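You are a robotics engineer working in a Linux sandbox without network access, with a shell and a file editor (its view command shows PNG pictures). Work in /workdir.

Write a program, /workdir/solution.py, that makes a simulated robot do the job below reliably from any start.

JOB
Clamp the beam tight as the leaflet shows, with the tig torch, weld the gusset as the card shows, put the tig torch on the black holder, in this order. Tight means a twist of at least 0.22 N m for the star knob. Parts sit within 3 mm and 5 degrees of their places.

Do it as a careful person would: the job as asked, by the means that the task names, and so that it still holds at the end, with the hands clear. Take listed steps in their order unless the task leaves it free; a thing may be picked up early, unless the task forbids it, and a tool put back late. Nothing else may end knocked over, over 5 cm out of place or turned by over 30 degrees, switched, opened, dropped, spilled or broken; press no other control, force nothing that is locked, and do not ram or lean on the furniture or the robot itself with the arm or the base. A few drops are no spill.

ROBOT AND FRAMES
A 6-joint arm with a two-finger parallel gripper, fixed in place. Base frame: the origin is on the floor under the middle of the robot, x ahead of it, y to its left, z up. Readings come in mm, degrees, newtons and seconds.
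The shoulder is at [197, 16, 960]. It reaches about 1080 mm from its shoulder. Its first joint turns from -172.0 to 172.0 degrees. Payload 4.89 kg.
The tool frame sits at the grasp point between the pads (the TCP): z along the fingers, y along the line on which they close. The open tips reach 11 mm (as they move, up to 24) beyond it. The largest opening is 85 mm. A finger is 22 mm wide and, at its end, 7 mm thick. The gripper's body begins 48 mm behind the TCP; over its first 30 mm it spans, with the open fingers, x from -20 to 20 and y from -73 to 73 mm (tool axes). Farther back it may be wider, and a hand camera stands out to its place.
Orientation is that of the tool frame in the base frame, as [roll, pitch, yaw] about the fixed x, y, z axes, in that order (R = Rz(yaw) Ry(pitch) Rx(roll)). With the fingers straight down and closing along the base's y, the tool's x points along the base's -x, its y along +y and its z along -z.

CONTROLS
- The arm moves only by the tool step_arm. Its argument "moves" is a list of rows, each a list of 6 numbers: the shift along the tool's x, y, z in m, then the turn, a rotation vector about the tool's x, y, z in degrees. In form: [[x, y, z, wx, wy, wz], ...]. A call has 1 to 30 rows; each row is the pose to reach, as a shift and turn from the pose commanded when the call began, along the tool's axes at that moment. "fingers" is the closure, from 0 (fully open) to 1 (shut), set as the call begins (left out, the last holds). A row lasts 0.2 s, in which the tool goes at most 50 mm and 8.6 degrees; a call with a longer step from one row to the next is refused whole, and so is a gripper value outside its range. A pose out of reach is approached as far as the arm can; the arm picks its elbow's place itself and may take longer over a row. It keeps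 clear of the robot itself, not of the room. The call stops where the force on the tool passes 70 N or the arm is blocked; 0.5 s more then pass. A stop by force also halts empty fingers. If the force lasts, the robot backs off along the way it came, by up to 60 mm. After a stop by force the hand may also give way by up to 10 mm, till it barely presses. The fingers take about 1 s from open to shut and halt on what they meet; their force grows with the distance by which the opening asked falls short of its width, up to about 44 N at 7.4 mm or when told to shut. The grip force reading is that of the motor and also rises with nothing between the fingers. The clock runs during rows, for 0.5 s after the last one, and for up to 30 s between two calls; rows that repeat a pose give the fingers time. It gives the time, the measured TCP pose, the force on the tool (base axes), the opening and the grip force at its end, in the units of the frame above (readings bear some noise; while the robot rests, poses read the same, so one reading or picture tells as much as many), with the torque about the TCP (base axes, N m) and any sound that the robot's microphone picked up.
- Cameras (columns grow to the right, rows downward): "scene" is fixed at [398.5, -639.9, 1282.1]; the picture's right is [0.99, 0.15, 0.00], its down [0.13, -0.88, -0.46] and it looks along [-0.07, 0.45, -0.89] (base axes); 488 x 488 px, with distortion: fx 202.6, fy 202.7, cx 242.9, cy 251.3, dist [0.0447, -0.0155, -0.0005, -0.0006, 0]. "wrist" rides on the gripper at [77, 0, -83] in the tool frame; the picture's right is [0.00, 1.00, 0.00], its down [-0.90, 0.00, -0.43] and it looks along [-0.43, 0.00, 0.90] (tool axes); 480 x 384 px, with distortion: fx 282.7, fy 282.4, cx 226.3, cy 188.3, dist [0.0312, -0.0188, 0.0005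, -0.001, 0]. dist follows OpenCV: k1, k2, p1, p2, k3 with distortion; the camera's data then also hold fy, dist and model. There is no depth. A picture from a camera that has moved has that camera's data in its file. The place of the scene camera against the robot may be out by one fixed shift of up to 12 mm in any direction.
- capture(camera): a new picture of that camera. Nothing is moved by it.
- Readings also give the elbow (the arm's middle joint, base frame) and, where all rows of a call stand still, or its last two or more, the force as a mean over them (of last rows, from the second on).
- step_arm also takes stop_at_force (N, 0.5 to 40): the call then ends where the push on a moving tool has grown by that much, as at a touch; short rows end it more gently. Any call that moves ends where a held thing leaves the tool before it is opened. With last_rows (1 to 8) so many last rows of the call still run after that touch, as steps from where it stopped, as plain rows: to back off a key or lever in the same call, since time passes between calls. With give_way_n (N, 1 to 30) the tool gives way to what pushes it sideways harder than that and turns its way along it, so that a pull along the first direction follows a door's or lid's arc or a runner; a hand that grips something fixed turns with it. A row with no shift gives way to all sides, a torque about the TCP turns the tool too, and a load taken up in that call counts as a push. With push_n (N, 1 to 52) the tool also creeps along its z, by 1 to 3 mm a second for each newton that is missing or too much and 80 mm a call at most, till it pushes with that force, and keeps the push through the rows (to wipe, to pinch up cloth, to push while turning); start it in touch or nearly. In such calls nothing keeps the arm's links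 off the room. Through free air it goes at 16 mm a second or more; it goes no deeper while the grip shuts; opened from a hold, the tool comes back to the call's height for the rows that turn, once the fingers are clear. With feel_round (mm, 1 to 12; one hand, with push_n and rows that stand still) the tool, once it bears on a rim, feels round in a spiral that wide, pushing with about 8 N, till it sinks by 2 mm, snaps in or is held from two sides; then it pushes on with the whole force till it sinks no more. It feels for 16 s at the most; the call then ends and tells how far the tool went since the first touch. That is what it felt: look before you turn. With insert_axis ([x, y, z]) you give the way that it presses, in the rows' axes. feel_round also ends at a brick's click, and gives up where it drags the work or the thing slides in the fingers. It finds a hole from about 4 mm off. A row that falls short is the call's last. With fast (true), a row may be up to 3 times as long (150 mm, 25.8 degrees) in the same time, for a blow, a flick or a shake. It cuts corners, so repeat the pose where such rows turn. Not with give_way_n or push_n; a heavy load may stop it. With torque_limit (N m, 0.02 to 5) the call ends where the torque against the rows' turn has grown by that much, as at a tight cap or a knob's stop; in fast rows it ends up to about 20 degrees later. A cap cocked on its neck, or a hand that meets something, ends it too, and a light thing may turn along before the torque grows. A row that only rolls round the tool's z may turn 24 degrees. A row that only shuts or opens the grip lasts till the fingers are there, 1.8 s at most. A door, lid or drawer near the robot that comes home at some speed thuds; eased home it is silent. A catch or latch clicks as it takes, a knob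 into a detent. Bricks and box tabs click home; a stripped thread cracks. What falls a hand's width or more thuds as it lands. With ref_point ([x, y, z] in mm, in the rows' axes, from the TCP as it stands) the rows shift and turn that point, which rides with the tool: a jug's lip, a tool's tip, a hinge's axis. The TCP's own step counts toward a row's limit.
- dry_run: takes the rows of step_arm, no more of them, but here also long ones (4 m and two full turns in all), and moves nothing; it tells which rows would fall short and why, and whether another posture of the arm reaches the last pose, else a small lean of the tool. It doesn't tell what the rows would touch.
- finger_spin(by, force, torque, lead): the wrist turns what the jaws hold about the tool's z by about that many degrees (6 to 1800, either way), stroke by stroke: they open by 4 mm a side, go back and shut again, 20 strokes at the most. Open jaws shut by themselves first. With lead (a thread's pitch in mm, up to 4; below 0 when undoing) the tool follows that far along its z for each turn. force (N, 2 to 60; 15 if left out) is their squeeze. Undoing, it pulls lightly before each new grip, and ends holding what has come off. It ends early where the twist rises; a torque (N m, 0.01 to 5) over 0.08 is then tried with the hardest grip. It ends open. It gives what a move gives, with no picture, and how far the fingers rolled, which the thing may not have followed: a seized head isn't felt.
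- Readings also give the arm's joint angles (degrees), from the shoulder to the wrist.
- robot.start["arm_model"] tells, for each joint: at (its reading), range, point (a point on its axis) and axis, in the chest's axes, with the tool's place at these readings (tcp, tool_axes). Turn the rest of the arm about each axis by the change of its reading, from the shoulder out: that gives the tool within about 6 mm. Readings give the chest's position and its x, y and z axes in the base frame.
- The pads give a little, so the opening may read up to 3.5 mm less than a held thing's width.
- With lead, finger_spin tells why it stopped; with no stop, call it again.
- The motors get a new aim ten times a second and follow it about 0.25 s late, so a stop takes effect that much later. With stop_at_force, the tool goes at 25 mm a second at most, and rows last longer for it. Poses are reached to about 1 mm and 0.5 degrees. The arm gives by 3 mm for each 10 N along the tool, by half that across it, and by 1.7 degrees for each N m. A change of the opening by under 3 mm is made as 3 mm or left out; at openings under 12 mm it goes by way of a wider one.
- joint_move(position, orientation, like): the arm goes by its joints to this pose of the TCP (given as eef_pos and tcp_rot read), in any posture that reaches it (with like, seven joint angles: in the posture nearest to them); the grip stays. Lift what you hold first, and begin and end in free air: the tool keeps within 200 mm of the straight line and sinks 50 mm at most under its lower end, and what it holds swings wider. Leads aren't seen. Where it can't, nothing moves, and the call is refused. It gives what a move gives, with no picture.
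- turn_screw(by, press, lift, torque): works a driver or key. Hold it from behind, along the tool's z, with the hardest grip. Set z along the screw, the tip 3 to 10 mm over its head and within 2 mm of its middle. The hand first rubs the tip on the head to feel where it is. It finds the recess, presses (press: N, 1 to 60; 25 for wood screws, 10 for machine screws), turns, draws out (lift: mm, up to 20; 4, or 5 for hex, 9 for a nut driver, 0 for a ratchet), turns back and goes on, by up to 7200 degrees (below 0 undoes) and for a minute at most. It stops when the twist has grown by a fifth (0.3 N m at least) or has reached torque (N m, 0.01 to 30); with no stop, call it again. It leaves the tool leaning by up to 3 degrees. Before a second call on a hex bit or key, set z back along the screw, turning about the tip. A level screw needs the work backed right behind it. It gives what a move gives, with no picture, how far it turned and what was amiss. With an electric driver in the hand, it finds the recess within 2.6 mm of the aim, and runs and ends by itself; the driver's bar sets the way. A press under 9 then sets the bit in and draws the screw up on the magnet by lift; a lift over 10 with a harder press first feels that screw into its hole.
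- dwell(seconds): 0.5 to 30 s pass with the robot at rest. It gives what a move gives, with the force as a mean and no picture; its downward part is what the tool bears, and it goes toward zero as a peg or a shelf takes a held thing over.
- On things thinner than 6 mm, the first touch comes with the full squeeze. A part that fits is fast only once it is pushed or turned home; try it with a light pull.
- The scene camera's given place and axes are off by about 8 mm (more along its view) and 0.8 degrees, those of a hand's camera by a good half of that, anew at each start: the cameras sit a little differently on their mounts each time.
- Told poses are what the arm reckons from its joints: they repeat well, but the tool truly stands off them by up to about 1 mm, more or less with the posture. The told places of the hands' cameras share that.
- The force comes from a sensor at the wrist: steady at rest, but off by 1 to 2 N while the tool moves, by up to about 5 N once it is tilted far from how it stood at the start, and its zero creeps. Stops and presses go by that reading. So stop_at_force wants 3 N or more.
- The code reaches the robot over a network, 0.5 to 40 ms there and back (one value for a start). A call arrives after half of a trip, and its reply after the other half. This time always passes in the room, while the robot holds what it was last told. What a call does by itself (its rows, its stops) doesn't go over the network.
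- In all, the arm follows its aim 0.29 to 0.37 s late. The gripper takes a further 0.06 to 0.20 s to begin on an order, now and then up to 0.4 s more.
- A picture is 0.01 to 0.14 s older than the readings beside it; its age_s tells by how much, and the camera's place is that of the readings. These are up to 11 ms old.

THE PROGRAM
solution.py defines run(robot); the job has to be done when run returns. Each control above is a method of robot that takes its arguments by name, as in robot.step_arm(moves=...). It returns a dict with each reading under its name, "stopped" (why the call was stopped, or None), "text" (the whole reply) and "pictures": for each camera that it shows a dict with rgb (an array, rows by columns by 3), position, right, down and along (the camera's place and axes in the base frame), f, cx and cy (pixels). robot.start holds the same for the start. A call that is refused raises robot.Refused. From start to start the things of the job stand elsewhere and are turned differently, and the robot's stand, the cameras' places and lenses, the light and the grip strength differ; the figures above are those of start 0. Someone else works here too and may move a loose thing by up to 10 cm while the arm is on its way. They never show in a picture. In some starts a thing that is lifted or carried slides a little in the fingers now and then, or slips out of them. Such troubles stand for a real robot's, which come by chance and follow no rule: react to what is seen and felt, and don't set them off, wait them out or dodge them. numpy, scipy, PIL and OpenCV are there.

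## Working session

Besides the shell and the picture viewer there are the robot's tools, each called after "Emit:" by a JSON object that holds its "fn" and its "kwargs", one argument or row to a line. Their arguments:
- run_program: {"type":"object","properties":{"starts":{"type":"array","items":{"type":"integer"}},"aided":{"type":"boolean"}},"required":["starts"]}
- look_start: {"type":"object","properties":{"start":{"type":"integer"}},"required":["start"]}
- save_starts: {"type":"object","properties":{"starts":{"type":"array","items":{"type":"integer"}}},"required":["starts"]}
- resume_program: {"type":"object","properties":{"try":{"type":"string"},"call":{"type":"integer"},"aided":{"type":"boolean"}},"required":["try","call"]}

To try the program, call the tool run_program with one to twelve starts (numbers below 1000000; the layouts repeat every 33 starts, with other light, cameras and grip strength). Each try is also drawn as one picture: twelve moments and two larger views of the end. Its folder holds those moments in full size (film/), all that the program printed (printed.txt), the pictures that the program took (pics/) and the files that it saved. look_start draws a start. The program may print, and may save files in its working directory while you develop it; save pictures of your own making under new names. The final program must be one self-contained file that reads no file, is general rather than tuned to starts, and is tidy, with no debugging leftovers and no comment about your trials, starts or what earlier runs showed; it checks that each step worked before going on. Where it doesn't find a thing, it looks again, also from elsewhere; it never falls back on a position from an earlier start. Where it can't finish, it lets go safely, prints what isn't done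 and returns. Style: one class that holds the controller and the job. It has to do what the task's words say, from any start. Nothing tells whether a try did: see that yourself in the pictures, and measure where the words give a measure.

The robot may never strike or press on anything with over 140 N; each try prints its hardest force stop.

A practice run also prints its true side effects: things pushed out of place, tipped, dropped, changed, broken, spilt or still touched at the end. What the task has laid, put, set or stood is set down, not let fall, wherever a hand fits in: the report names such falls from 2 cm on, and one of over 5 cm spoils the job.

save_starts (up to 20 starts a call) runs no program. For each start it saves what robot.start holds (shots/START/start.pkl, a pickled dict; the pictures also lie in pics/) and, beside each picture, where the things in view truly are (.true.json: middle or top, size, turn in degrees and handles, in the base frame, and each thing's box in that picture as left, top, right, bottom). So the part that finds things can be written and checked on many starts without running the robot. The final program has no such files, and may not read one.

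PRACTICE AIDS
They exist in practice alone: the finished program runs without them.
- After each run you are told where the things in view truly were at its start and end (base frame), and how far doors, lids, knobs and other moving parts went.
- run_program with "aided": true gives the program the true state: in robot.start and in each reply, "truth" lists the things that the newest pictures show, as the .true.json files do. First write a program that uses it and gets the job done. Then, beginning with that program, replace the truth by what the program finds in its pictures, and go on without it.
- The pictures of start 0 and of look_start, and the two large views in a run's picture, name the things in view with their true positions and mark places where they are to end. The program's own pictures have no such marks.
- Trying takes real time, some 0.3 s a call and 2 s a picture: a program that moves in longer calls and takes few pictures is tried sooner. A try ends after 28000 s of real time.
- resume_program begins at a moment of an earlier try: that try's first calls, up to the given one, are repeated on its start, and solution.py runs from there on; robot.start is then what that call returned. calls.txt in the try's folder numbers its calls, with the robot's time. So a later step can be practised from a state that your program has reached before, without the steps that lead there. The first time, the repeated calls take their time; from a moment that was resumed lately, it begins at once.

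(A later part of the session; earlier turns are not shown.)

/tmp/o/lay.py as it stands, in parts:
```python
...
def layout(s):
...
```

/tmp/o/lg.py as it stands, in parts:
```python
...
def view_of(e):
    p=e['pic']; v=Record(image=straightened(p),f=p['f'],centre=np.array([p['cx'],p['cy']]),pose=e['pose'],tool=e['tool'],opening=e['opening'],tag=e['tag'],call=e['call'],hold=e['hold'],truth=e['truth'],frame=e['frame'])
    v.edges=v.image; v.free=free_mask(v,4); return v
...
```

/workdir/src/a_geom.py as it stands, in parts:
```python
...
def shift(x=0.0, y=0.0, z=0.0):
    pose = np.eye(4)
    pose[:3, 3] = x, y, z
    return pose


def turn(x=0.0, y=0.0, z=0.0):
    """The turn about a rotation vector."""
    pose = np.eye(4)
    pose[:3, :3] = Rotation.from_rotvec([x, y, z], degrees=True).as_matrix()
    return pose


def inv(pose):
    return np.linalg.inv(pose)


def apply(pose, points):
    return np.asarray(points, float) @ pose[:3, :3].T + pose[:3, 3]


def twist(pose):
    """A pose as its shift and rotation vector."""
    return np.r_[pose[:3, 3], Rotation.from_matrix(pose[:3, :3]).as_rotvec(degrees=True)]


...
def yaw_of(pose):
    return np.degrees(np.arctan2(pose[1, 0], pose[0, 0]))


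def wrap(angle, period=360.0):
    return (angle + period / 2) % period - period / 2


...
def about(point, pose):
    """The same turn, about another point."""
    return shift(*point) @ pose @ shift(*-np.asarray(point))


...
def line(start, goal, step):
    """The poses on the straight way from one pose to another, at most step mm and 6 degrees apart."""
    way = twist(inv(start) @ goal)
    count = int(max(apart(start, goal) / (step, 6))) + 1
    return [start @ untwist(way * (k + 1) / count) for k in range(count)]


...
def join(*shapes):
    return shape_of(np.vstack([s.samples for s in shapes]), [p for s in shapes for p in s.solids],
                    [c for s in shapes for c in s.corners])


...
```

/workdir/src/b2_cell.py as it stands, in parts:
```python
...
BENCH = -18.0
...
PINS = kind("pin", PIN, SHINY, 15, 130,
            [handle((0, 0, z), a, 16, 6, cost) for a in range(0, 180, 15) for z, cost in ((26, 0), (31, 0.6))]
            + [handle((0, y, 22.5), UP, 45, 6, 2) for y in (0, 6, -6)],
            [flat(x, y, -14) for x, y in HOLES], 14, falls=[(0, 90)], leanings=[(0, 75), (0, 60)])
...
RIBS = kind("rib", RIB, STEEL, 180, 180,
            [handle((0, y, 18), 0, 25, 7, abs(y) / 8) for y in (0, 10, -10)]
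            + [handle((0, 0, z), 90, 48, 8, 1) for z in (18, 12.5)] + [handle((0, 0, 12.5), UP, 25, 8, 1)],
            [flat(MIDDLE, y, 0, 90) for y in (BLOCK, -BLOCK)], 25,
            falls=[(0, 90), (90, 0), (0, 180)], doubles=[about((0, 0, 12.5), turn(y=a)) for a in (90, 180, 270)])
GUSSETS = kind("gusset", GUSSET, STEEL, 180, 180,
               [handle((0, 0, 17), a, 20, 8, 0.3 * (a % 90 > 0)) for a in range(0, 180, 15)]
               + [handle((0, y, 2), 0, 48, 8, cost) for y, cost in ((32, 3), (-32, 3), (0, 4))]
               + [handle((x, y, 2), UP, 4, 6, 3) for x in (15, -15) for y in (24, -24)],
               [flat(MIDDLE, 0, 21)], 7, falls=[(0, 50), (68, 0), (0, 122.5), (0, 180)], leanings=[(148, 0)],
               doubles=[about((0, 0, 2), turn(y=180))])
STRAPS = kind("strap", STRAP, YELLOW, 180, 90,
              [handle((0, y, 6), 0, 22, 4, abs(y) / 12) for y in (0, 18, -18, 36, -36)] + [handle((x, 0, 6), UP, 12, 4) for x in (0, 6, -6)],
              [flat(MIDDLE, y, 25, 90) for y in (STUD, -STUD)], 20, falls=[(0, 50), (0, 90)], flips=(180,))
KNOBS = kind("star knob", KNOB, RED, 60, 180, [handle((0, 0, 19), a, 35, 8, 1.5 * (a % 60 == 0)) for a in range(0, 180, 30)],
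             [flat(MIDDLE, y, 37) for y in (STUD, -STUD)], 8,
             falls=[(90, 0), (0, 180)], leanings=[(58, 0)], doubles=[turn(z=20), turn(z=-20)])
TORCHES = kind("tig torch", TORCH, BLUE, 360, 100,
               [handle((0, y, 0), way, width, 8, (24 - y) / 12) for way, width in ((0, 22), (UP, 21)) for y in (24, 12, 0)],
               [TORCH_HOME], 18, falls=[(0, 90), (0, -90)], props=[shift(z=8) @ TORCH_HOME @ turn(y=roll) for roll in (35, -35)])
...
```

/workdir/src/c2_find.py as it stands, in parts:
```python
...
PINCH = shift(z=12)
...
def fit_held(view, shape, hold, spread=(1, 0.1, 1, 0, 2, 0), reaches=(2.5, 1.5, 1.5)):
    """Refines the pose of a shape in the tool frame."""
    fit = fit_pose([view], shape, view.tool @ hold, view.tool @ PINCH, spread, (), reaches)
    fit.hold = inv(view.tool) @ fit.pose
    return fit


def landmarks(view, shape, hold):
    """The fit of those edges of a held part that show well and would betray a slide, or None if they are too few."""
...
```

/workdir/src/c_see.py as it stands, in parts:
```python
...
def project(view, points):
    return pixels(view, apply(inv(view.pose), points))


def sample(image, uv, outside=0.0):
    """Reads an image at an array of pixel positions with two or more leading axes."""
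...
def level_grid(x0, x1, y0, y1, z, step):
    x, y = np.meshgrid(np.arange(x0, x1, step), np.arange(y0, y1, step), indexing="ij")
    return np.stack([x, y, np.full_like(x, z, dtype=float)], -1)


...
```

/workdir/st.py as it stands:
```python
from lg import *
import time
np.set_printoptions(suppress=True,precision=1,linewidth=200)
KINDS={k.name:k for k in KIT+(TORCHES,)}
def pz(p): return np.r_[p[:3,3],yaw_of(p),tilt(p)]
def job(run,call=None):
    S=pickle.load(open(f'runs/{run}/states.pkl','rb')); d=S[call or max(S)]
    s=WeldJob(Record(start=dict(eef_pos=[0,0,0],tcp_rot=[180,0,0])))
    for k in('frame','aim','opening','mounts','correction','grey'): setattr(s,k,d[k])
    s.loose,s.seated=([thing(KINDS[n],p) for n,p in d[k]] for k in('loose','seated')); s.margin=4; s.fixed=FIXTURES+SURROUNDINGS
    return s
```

View /workdir/v/a.png

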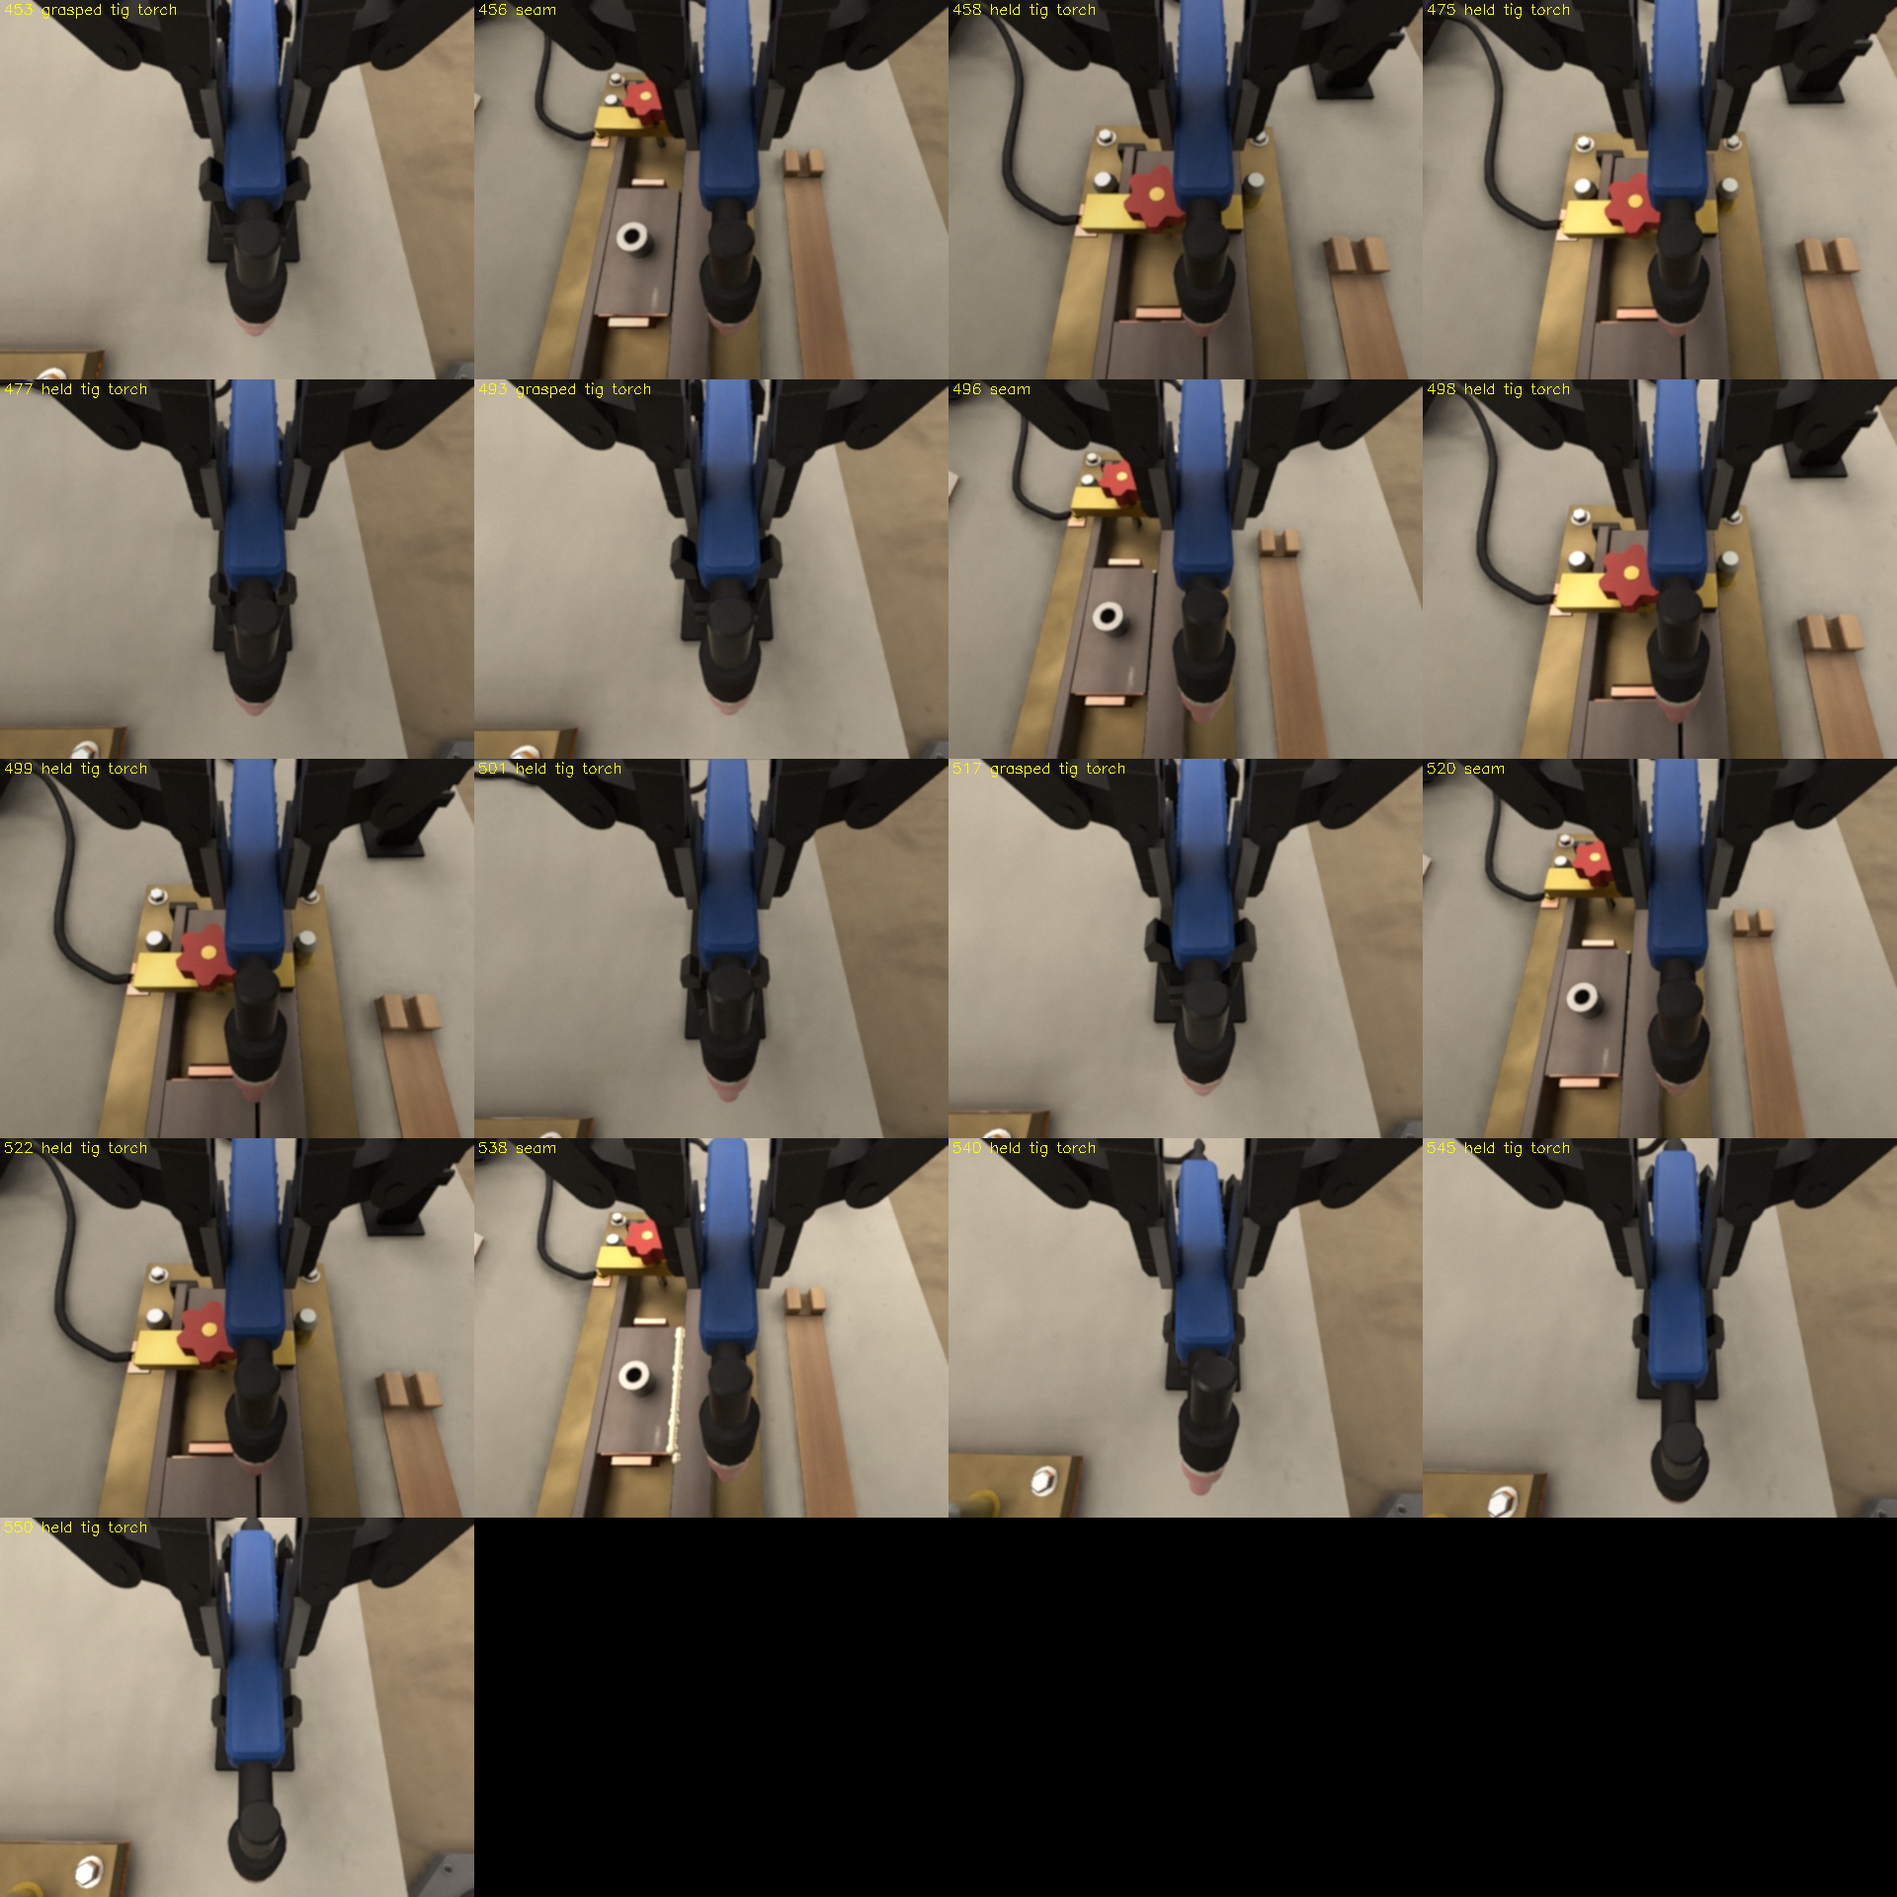

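```bash
cd /workdir && export OMP_NUM_THREADS=1 && cat > t41.py <<'E'
from st import *
import sys
TN={'locating pin':PINS,'channel rib':RIBS,'gusset':GUSSETS,'clamp strap':STRAPS,'star knob':KNOBS,'tig torch':TORCHES}
ims=[]
for a in sys.argv[1:]:
    run,call=a.split(':'); L=pickle.load(open(f'runs/{run}/log.pkl','rb'))
    e=[e for e in L if e['call']==int(call)][0]; g=[x for x in L if x['call']<e['call'] and x['tag'].startswith('grasped')][-1]
    k=KINDS[e['tag'].split(' ',1)[1]]; v0=view_of(g); v=view_of(e); marks=landmarks(v0,k.shape,v0.hold)
    res=[]
    for x,z,sw in product((0,3,-3),(0,4,8,12,16),(0,4,-4,8,-8,13,-13,19,-19,26,-26)):
        f=fit_held(v,marks.shape,shift(x,0,z)@about(PINCH[:3,3],turn(y=sw))@marks.hold,reaches=(5,3,1.5,1.5))
        res.append((round(f.support,2),round(f.seen),*twist(inv(PINCH)@f.hold@inv(marks.hold)@PINCH)[[0,2,4]].round(1).tolist()))
    print(a,k.name,'marks',round(marks.support,2),round(marks.seen),'still',round(fit_held(v,marks.shape,marks.hold).support,2))
    out=[]
    for r in sorted(res,reverse=True):
        if all(abs(r[3]-o[3])>2.5 or abs(r[4]-o[4])>5 for o in out): out.append(r)
    print('   ',out[:7])
    for x in (g,e): ims.append(cv2.resize(np.array(x['pic']['rgb'],np.uint8)[::-1,::-1,::-1][40:300,150:360].copy(),None,fx=1.5,fy=1.5))
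cv2.imwrite('v/a.png',np.hstack(ims))
E
python3 t41.py 028_start127:151 030_start132:228 030_start134:95
```

```text
028_start127:151 pin marks 0.69 17 still 0.26
    [(np.float64(0.71), 18, 3.6, 12.3, 0.6), (np.float64(0.64), 17, 3.6, 13.0, 6.4), (np.float64(0.64), 17, -0.3, 15.4, -7.3), (np.float64(0.63), 17, 0.3, 16.5, 3.1), (np.float64(0.59), 10, -0.3, 12.0, -19.5), (np.float64(0.57), 15, -1.1, 15.0, -12.6), (np.float64(0.57), 11, -3.1, 15.8, -18.8)]
030_start132:228 pin marks 0.75 25 still 0.19
    [(np.float64(0.79), 25, 0.7, 12.3, 0.3), (np.float64(0.75), 25, 3.3, 8.9, -1.3), (np.float64(0.66), 25, -2.8, 15.6, -3.1), (np.float64(0.64), 25, 2.8, 11.4, 8.4), (np.float64(0.62), 24, 0.3, 11.6, -5.0), (np.float64(0.61), 25, -2.6, 16.9, 7.4), (np.float64(0.57), 18, -4.5, 3.0, -21.2)]
030_start134:95 pin marks 0.85 21 still 0.15
    [(np.float64(0.87), 21, 0.8, 13.0, -1.1), (np.float64(0.8), 21, 4.3, 9.0, 0.6), (np.float64(0.77), 20, -2.6, 16.4, -4.6), (np.float64(0.69), 21, 3.0, 12.1, 7.3), (np.float64(0.67), 21, -0.2, 15.6, 3.6), (np.float64(0.67), 20, 0.4, 12.2, -6.5), (np.float64(0.66), 18, 0.7, 16.4, 19.5)]
```

View /workdir/v/a.png

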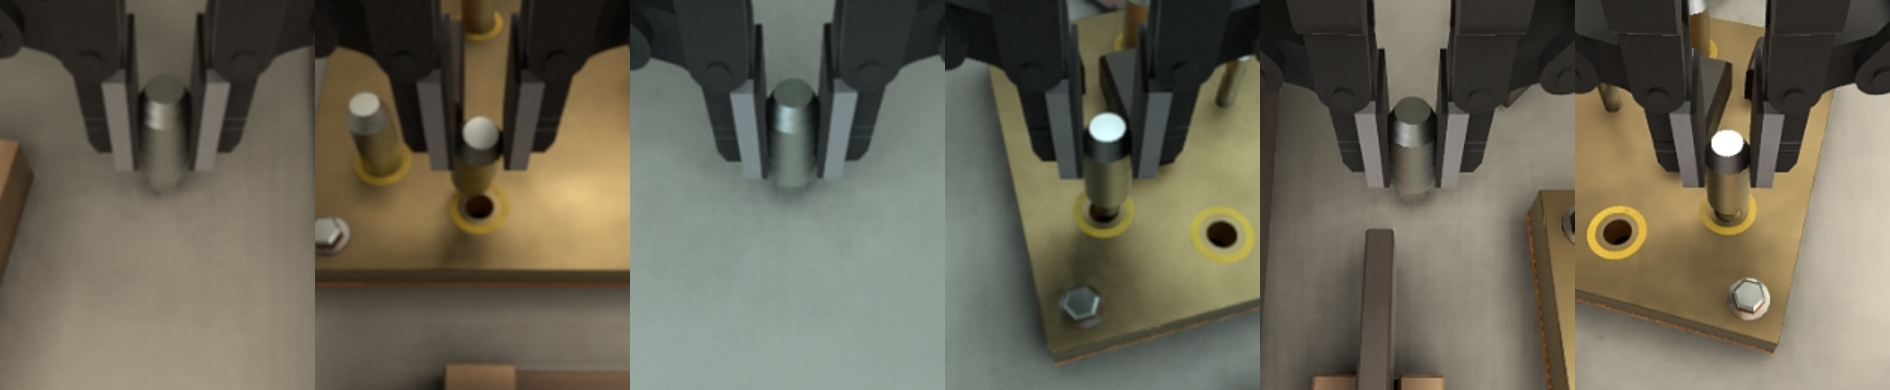

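```bash
cd /workdir && export OMP_NUM_THREADS=1 && cat > t42.py <<'E'
from st import *
import sys
ims=[]
for run in sys.argv[1:]:
    L=pickle.load(open(f'runs/{run}/log.pkl','rb')); V=[view_of(e) for e in L if e['tag']=='survey' or e['tag'].startswith(('loc strap','loc star'))]
    zs=np.arange(-18,50,2.); S=[]
    for z in zs:
        g=level_grid(50,260,-380,-90,z,1.0); tot=np.zeros(g.shape[:2]); w=np.zeros(g.shape[:2])+0.5
        for v in V:
            uv=project(v,g); f=sample(v.free,uv)*(apply(inv(v.pose),g)[...,2]<420); im=sample(v.image,uv)
            tot+=f*(im.max(2)<0.42); w+=f
        S.append(tot/w)
    S=ndimage.gaussian_filter(np.array(S),(0.7,1.5,1.5)); best=S.max(0); z=zs[S.argmax(0)]
    im=cv2.applyColorMap(((z+18)/68*255).astype(np.uint8),cv2.COLORMAP_JET)*(np.clip((best-0.55)/0.3,0,1))[...,None]
    ims.append(cv2.resize(im.astype(np.uint8),None,fx=2,fy=2))
    o=[]
    for y in (-112,-120,-135,-150,-175,-200,-225,-250,-275,-300,-315,-325):
        i=best[25:165,y+380].argmax()+25; o.append((int(i+50),y,int(z[i,y+380]),round(float(best[i,y+380]),2)))
    print(run,len(V),o)
cv2.imwrite('v/a.png',np.vstack([np.hstack(ims[:2]),np.hstack(ims[2:4])]))
E
python3 t42.py 030_start150 030_start139 030_start145 030_start162
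```

```text
030_start150 35 [(86, -112, 0, 0.85), (103, -120, -6, 0.92), (128, -135, -10, 0.93), (143, -150, -14, 0.93), (153, -175, -14, 0.92), (158, -200, -14, 0.91), (162, -225, -16, 0.93), (165, -250, -16, 0.94), (170, -275, -12, 0.95), (179, -300, -4, 0.95), (186, -315, 4, 0.95), (194, -325, 12, 0.95)]
030_start139 23 [(87, -112, -2, 0.87), (103, -120, -6, 0.91), (128, -135, -10, 0.91), (143, -150, -14, 0.89), (154, -175, -16, 0.89), (160, -200, -18, 0.83), (161, -225, -14, 0.91), (164, -250, -14, 0.91), (170, -275, -12, 0.91), (179, -300, -4, 0.91), (187, -315, 4, 0.9), (214, -325, 34, 0.91)]
030_start145 74 [(84, -112, 0, 0.67), (103, -120, -6, 0.86), (128, -135, -12, 0.94), (143, -150, -14, 0.95), (155, -175, -18, 0.94), (159, -200, -18, 0.93), (162, -225, -18, 0.93), (166, -250, -18, 0.94), (170, -275, -14, 0.94), (178, -300, -4, 0.92), (186, -315, 4, 0.92), (213, -325, 38, 0.97)]
030_start162 29 [(87, -112, -2, 0.88), (103, -120, -6, 0.9), (127, -135, -10, 0.91), (143, -150, -14, 0.92), (153, -175, -14, 0.92), (160, -200, -18, 0.92), (160, -225, -14, 0.9), (166, -250, -18, 0.93), (169, -275, -12, 0.93), (214, -300, 48, 0.94), (200, -315, 48, 0.93), (194, -325, 12, 0.93)]
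```

View /workdir/v/a.png

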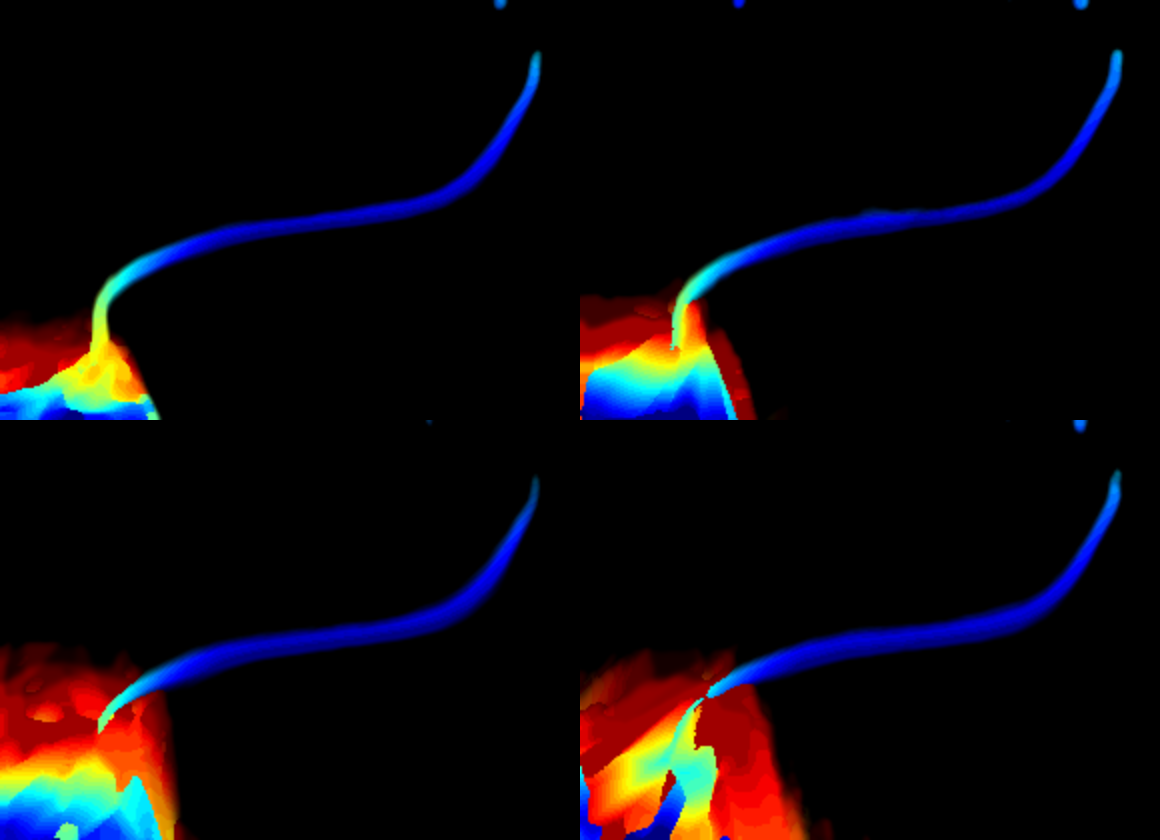

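```bash
cd /workdir && cat lay.py; python3 - <<'E'
import glob,json,numpy as np
from lay import *
for s in range(33):
    O,a,R,T=layout(s); o=[]
    seen=set()
    for t in T:
        if t['name'] in('leaflet','weld card') and t['name'] not in seen:
            seen.add(t['name']); c=np.array(t.get('centre') or t.get('top')); d=c[:2]-O
            p=[np.cos(a)*d[0]+np.sin(a)*d[1],-np.sin(a)*d[0]+np.cos(a)*d[1],c[2]-758]
            o.append(f"{t['name']} {np.round(p)} yaw {(t['yaw']-np.degrees(a)+180)%360-90:.0f} size {np.round(t.get('size',0))} tilt {t.get('tilt')}")
    if o: print(s,' | '.join(o))
E
```

```text
import json,pickle,sys,numpy as np,cv2
def layout(s):
    T={}
    for ss in (s%33,s%33+33):
      for c in('scene','wrist'):
        try: th=json.load(open(f'/workdir/shots/{ss}/pics/000_{c}.true.json'))['things']
        except FileNotFoundError: continue
        for t in th:
            if 'centre' in t and t['name']!='tig torch lead': T[(t['name'],tuple(t['centre']))]=t
    tt=[t for t in T.values() if t['name']=='tig torch'][0]
    a=np.radians(tt['yaw']+90);R=np.array([[np.cos(a),-np.sin(a)],[np.sin(a),np.cos(a)]])
    O=np.array(tt['centre'][:2])+R@[157.3,298.2]
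    return O,a,R,list(T.values())
if __name__=='__main__':
    im=np.full((700,1400,3),255,np.uint8)
    P=lambda p:(int(700-p[1]),int(350-p[0]))
    def rect(c,sz,yaw,col):
        a=np.radians(yaw);R=np.array([[np.cos(a),-np.sin(a)],[np.sin(a),np.cos(a)]])
        cv2.polylines(im,[np.array([P(c+R@(np.array(k)*sz[:2]/2)) for k in[(1,1),(1,-1),(-1,-1),(-1,1)]])],True,col,1)
    col={'locating pin':(255,0,0),'short square tube':(200,200,200),'flat bar':(150,200,150),'channel rib':(0,0,0),'gusset':(200,0,200),'clamp strap':(0,200,220),'star knob':(0,0,255),'tig torch':(255,150,0)}
    rect(np.zeros(2),np.array([152,400]),0,(0,100,100));rect(np.array([46,329.5]),np.array([88,157]),0,(0,100,200));rect(np.array([-126.5,20]),np.array([33,242]),0,(0,100,200))
    rng={}
    for s in range(33):
        O,a,R,T=layout(s)
        for t in T:
            p=(np.array(t['centre'][:2])-O)@R
            rng.setdefault(t['name'],[]).append(p)
            rect(p,np.array(t['size']),t['yaw']-np.degrees(a),col[t['name']])
            if t['tilt']: cv2.circle(im,P(p),14,(0,160,0),2); cv2.putText(im,str(s),P(p+[10,-14]),0,.6,(0,120,0),2)
        print(s,O.round(),round(np.degrees(a)),end=' | ')
    print()
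    for k,v in rng.items(): print(k,np.min(v,0).round(),np.max(v,0).round())
    cv2.imwrite('v/b.png',im)
```

```bash
cd /workdir && export OMP_NUM_THREADS=1 && cat > t43.py <<'E'
from st import *
import glob,os
done={}; ims=[]
for f in sorted(glob.glob('runs/0[23]*_start*/log.pkl'))[::-1]:
    s=int(f.split('start')[1].split('/')[0])%33
    if s in done or '029_' in f or '025_' in f or '027_' in f: continue
    L=pickle.load(open(f,'rb')); o={}
    for e in L:
        if e['tag']=='cal': continue
        for t in e['truth'] or ():
            if t['name'] in('leaflet','weld card') and 'centre' in t: o[t['name']]=(apply(inv(e['frame']),t['centre']).round().tolist(),round(wrap(t['yaw']-yaw_of(e['frame'])+90,180)),t['size'],t['tilt'])
    done[s]=o
    if len(ims)<8:
        V=[view_of(e) for e in L if e['tag']=='survey']; g=level_grid(130,300,-260,600,BENCH,1.0); tot=np.zeros(g.shape); w=np.zeros(g.shape[:2])+1e-3
        for v in V:
            uv=project(v,g); f=sample(v.free,uv)*(300/np.linalg.norm(g-v.pose[:3,3],axis=2))**6; tot+=f[...,None]*sample(v.image,uv); w+=f
        im=(np.clip(tot/w[...,None]*170,0,255)).astype(np.uint8)[::-1,::-1,::-1].copy()
        for x in(185,215): cv2.line(im,(0,299-x),(860,299-x),(0,0,255),1)
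        cv2.putText(im,str(s),(3,14),0,.5,(0,255,255),1); ims.append(im)
for s in sorted(done): print(s,done[s])
cv2.imwrite('v/a.png',np.vstack([np.hstack(ims[i:i+2]) for i in range(0,8,2)]))
E
python3 t43.py
```

```text
0 {}
1 {}
2 {}
3 {}
4 {'leaflet': ([338.0, 347.0, 116.0], -4, [420.0, 193.0, 265.0], 0), 'weld card': ([294.0, -40.0, 94.0], 0, [270.0, 158.0, 222.0], 0)}
6 {}
7 {}
8 {}
10 {}
11 {'weld card': ([294.0, -42.0, 93.0], 0, [270.0, 158.0, 222.0], 0), 'leaflet': ([329.0, 357.0, 115.0], 4, [420.0, 193.0, 265.0], 0)}
12 {}
13 {'leaflet': ([314.0, 362.0, 115.0], -2, [420.0, 193.0, 265.0], 0), 'weld card': ([295.0, -39.0, 93.0], 0, [270.0, 158.0, 222.0], 0)}
14 {'leaflet': ([311.0, 369.0, 116.0], -2, [420.0, 193.0, 265.0], 0), 'weld card': ([295.0, -40.0, 94.0], 0, [270.0, 158.0, 222.0], 0)}
17 {}
18 {}
19 {}
20 {}
21 {}
22 {}
23 {}
24 {}
25 {}
26 {}
27 {}
28 {}
29 {}
30 {'leaflet': ([281.0, 351.0, 115.0], 4, [420.0, 193.0, 265.0], 0), 'weld card': ([295.0, -41.0, 93.0], 0, [270.0, 158.0, 222.0], 0)}
31 {}
32 {}
```

View /workdir/v/a.png

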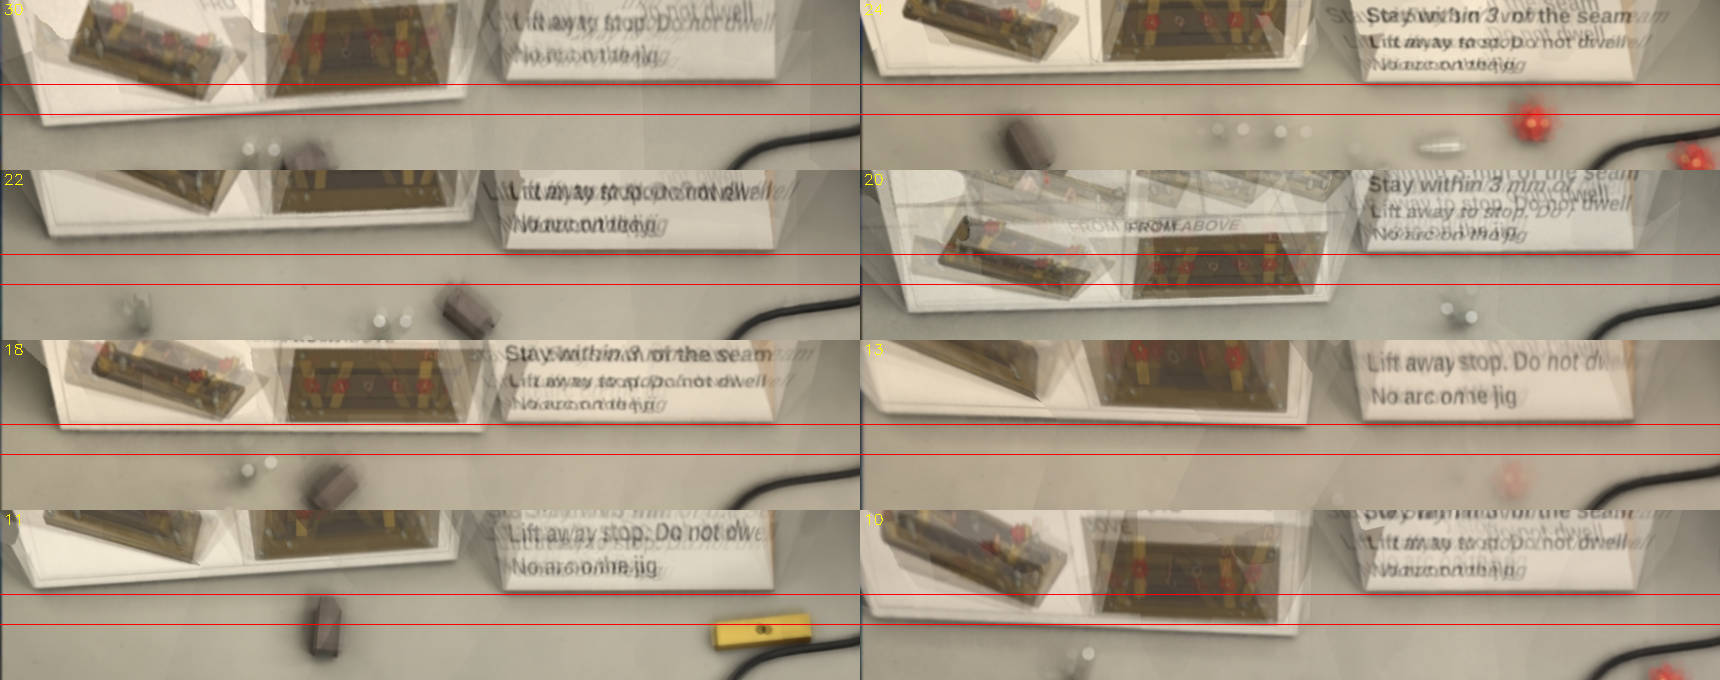

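```bash
cd /workdir && cat ed.py && grep -h "\]  \. .*True" runs/0[23][0689]_*/dev.txt | awk '$(NF-2)<130' | sed 's/^[^.]*\. *//' | sort | uniq | awk '{print}' | sort -k1,1 | head -70; grep -n "SURROUNDINGS\|PLACARDS\|FIXTURES\|find_parts(" src/*.py st.py tp.py tf.py t9.py lg.py t7.py t34.py | grep -v "d_job[01]\|run[0-9]" | cut -c1-190
```

```text
def edit(p,*pairs):
    s=open(p).read()
    for pr in pairs:
        if len(pr)==2:
            a,b=pr; assert s.count(a)==1,(a,s.count(a)); s=s.replace(a,b)
        else:
            a,b,n=pr; assert s.count(a)==1,(a,s.count(a)); i=s.index(a); j=s.index(b,i); s=s[:i]+n+s[j:]
    open(p,'w').write(s)
pin [  50. -130.    9.] 0 0 0.87 0.70 52 -1.5 True
pin [  50. -130.    9.] 0 8 0.80 0.60 63 -1.6 True
pin [  50. -130.    9.] 0 8 0.83 0.70 70 -1.4 True
pin [  50. -130.    9.] 0 8 0.85 0.59 67 -1.6 True
pin [  50. -130.   10.] 0 0 0.84 0.73 44 -1.7 True
pin [  50. -130.   10.] 0 8 0.83 0.67 72 -1.5 True
pin [  51. -130.    9.] 0 0 0.88 0.67 58 -1.3 True
pin [  51. -130.    9.] 0 0 0.90 0.65 53 -1.2 True
pin [ -24. -166.   16.] 17 29 0.68 0.71 121 -4.5 True
pin [ -24. -166.   16.] 18 28 0.76 0.75 117 -4.5 True
pin [ -46. -125.   22.] 0 0 0.83 0.71 123 -0.0 True
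pin [ 51. 130.   9.] 0 0 0.79 0.60 76 -2.7 True
pin [ 51. 130.   9.] 0 0 0.82 0.63 81 -2.6 True
pin [ 51. 130.   9.] 0 8 0.76 0.61 76 -2.5 True
pin [ 51. 130.   9.] 0 8 0.82 0.58 82 -2.4 True
pin [ 58. 198.  35.] 0 0 0.38 0.72 33 0.46 True
pin [ 61. 199.  23.] 0 8 0.32 0.81 35 0.42 True
pin [ 63. 198.  22.] 0 8 0.34 0.74 23 0.43 True
pin [-29. 169.  10.] 0 0 0.84 0.66 85 0.97 True
pin [-29. 169.  10.] 0 8 0.81 0.67 86 0.95 True
src/b2_cell.py:38:PLACARDS = join(loft([(oblong(185, 480, 110, 575), BENCH), (oblong(345, 480, 110, 575), 290)], step=99),
src/b2_cell.py:44:SURROUNDINGS = [PLACARDS, WELDER, LEAD]
src/b2_cell.py:45:FIXTURES = [JIG, PIN_RACK, BAR_RACK, HOLDER]
src/c2_find.py:227:def find_parts(views, area, wanted, known, grey, anywhere=False):
src/c2_find.py:234:        views, blockers = [without(v, [], outlines + bodies + [JIG, RINGS, HOLDER]) for v in views], FIXTURES + bodies
src/c2_find.py:251:            fit.merit -= 0.1 * max(overlap(thing(of_kind, fit.pose), [*FIXTURES, PLACARDS, WELDER]) - 3, 0)
src/c2_find.py:255:            borne = height > -3 and (height < 3 or overlap(part, FIXTURES + others) > -8)
src/d_job.py:230:            self.fixed = FIXTURES + SURROUNDINGS + [placed(TORCH, TORCH_HOME)]
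src/d_job.py:239:                self.fixed, self.loose = FIXTURES + SURROUNDINGS, [thing(TORCHES, TORCH_HOME)]
src/d_job.py:266:            found = find_parts(views, SEARCH_AREA, self.missing(), self.things(), self.grey)
src/d_job.py:298:        found = find_parts(views, area, [of_kind], self.things(), self.grey, anywhere) if views else []
src/dev.py:37:        s.loose,s.seated=([thing(KINDS[n],p) for n,p in d[k]] for k in('loose','seated')); s.margin=4; s.fixed=FIXTURES+SURROUNDINGS
st.py:10:    s.loose,s.seated=([thing(KINDS[n],p) for n,p in d[k]] for k in('loose','seated')); s.margin=4; s.fixed=FIXTURES+SURROUNDINGS
tp.py:7:    j=WeldJob(Record(start=dict(eef_pos=[0,0,0],tcp_rot=[180,0,0]))); j.frame=F; j.aim=hand(0,0,150,0); j.fixed=FIXTURES+SURROUNDINGS
tf.py:27:    t0=time.time(); f=find_parts(V,area,[k],known,grey,True)
t9.py:6:    F=find_parts(V,area,[k for k in KIT for _ in k.places],[thing(TORCHES,TORCH_HOME)],grey)
```

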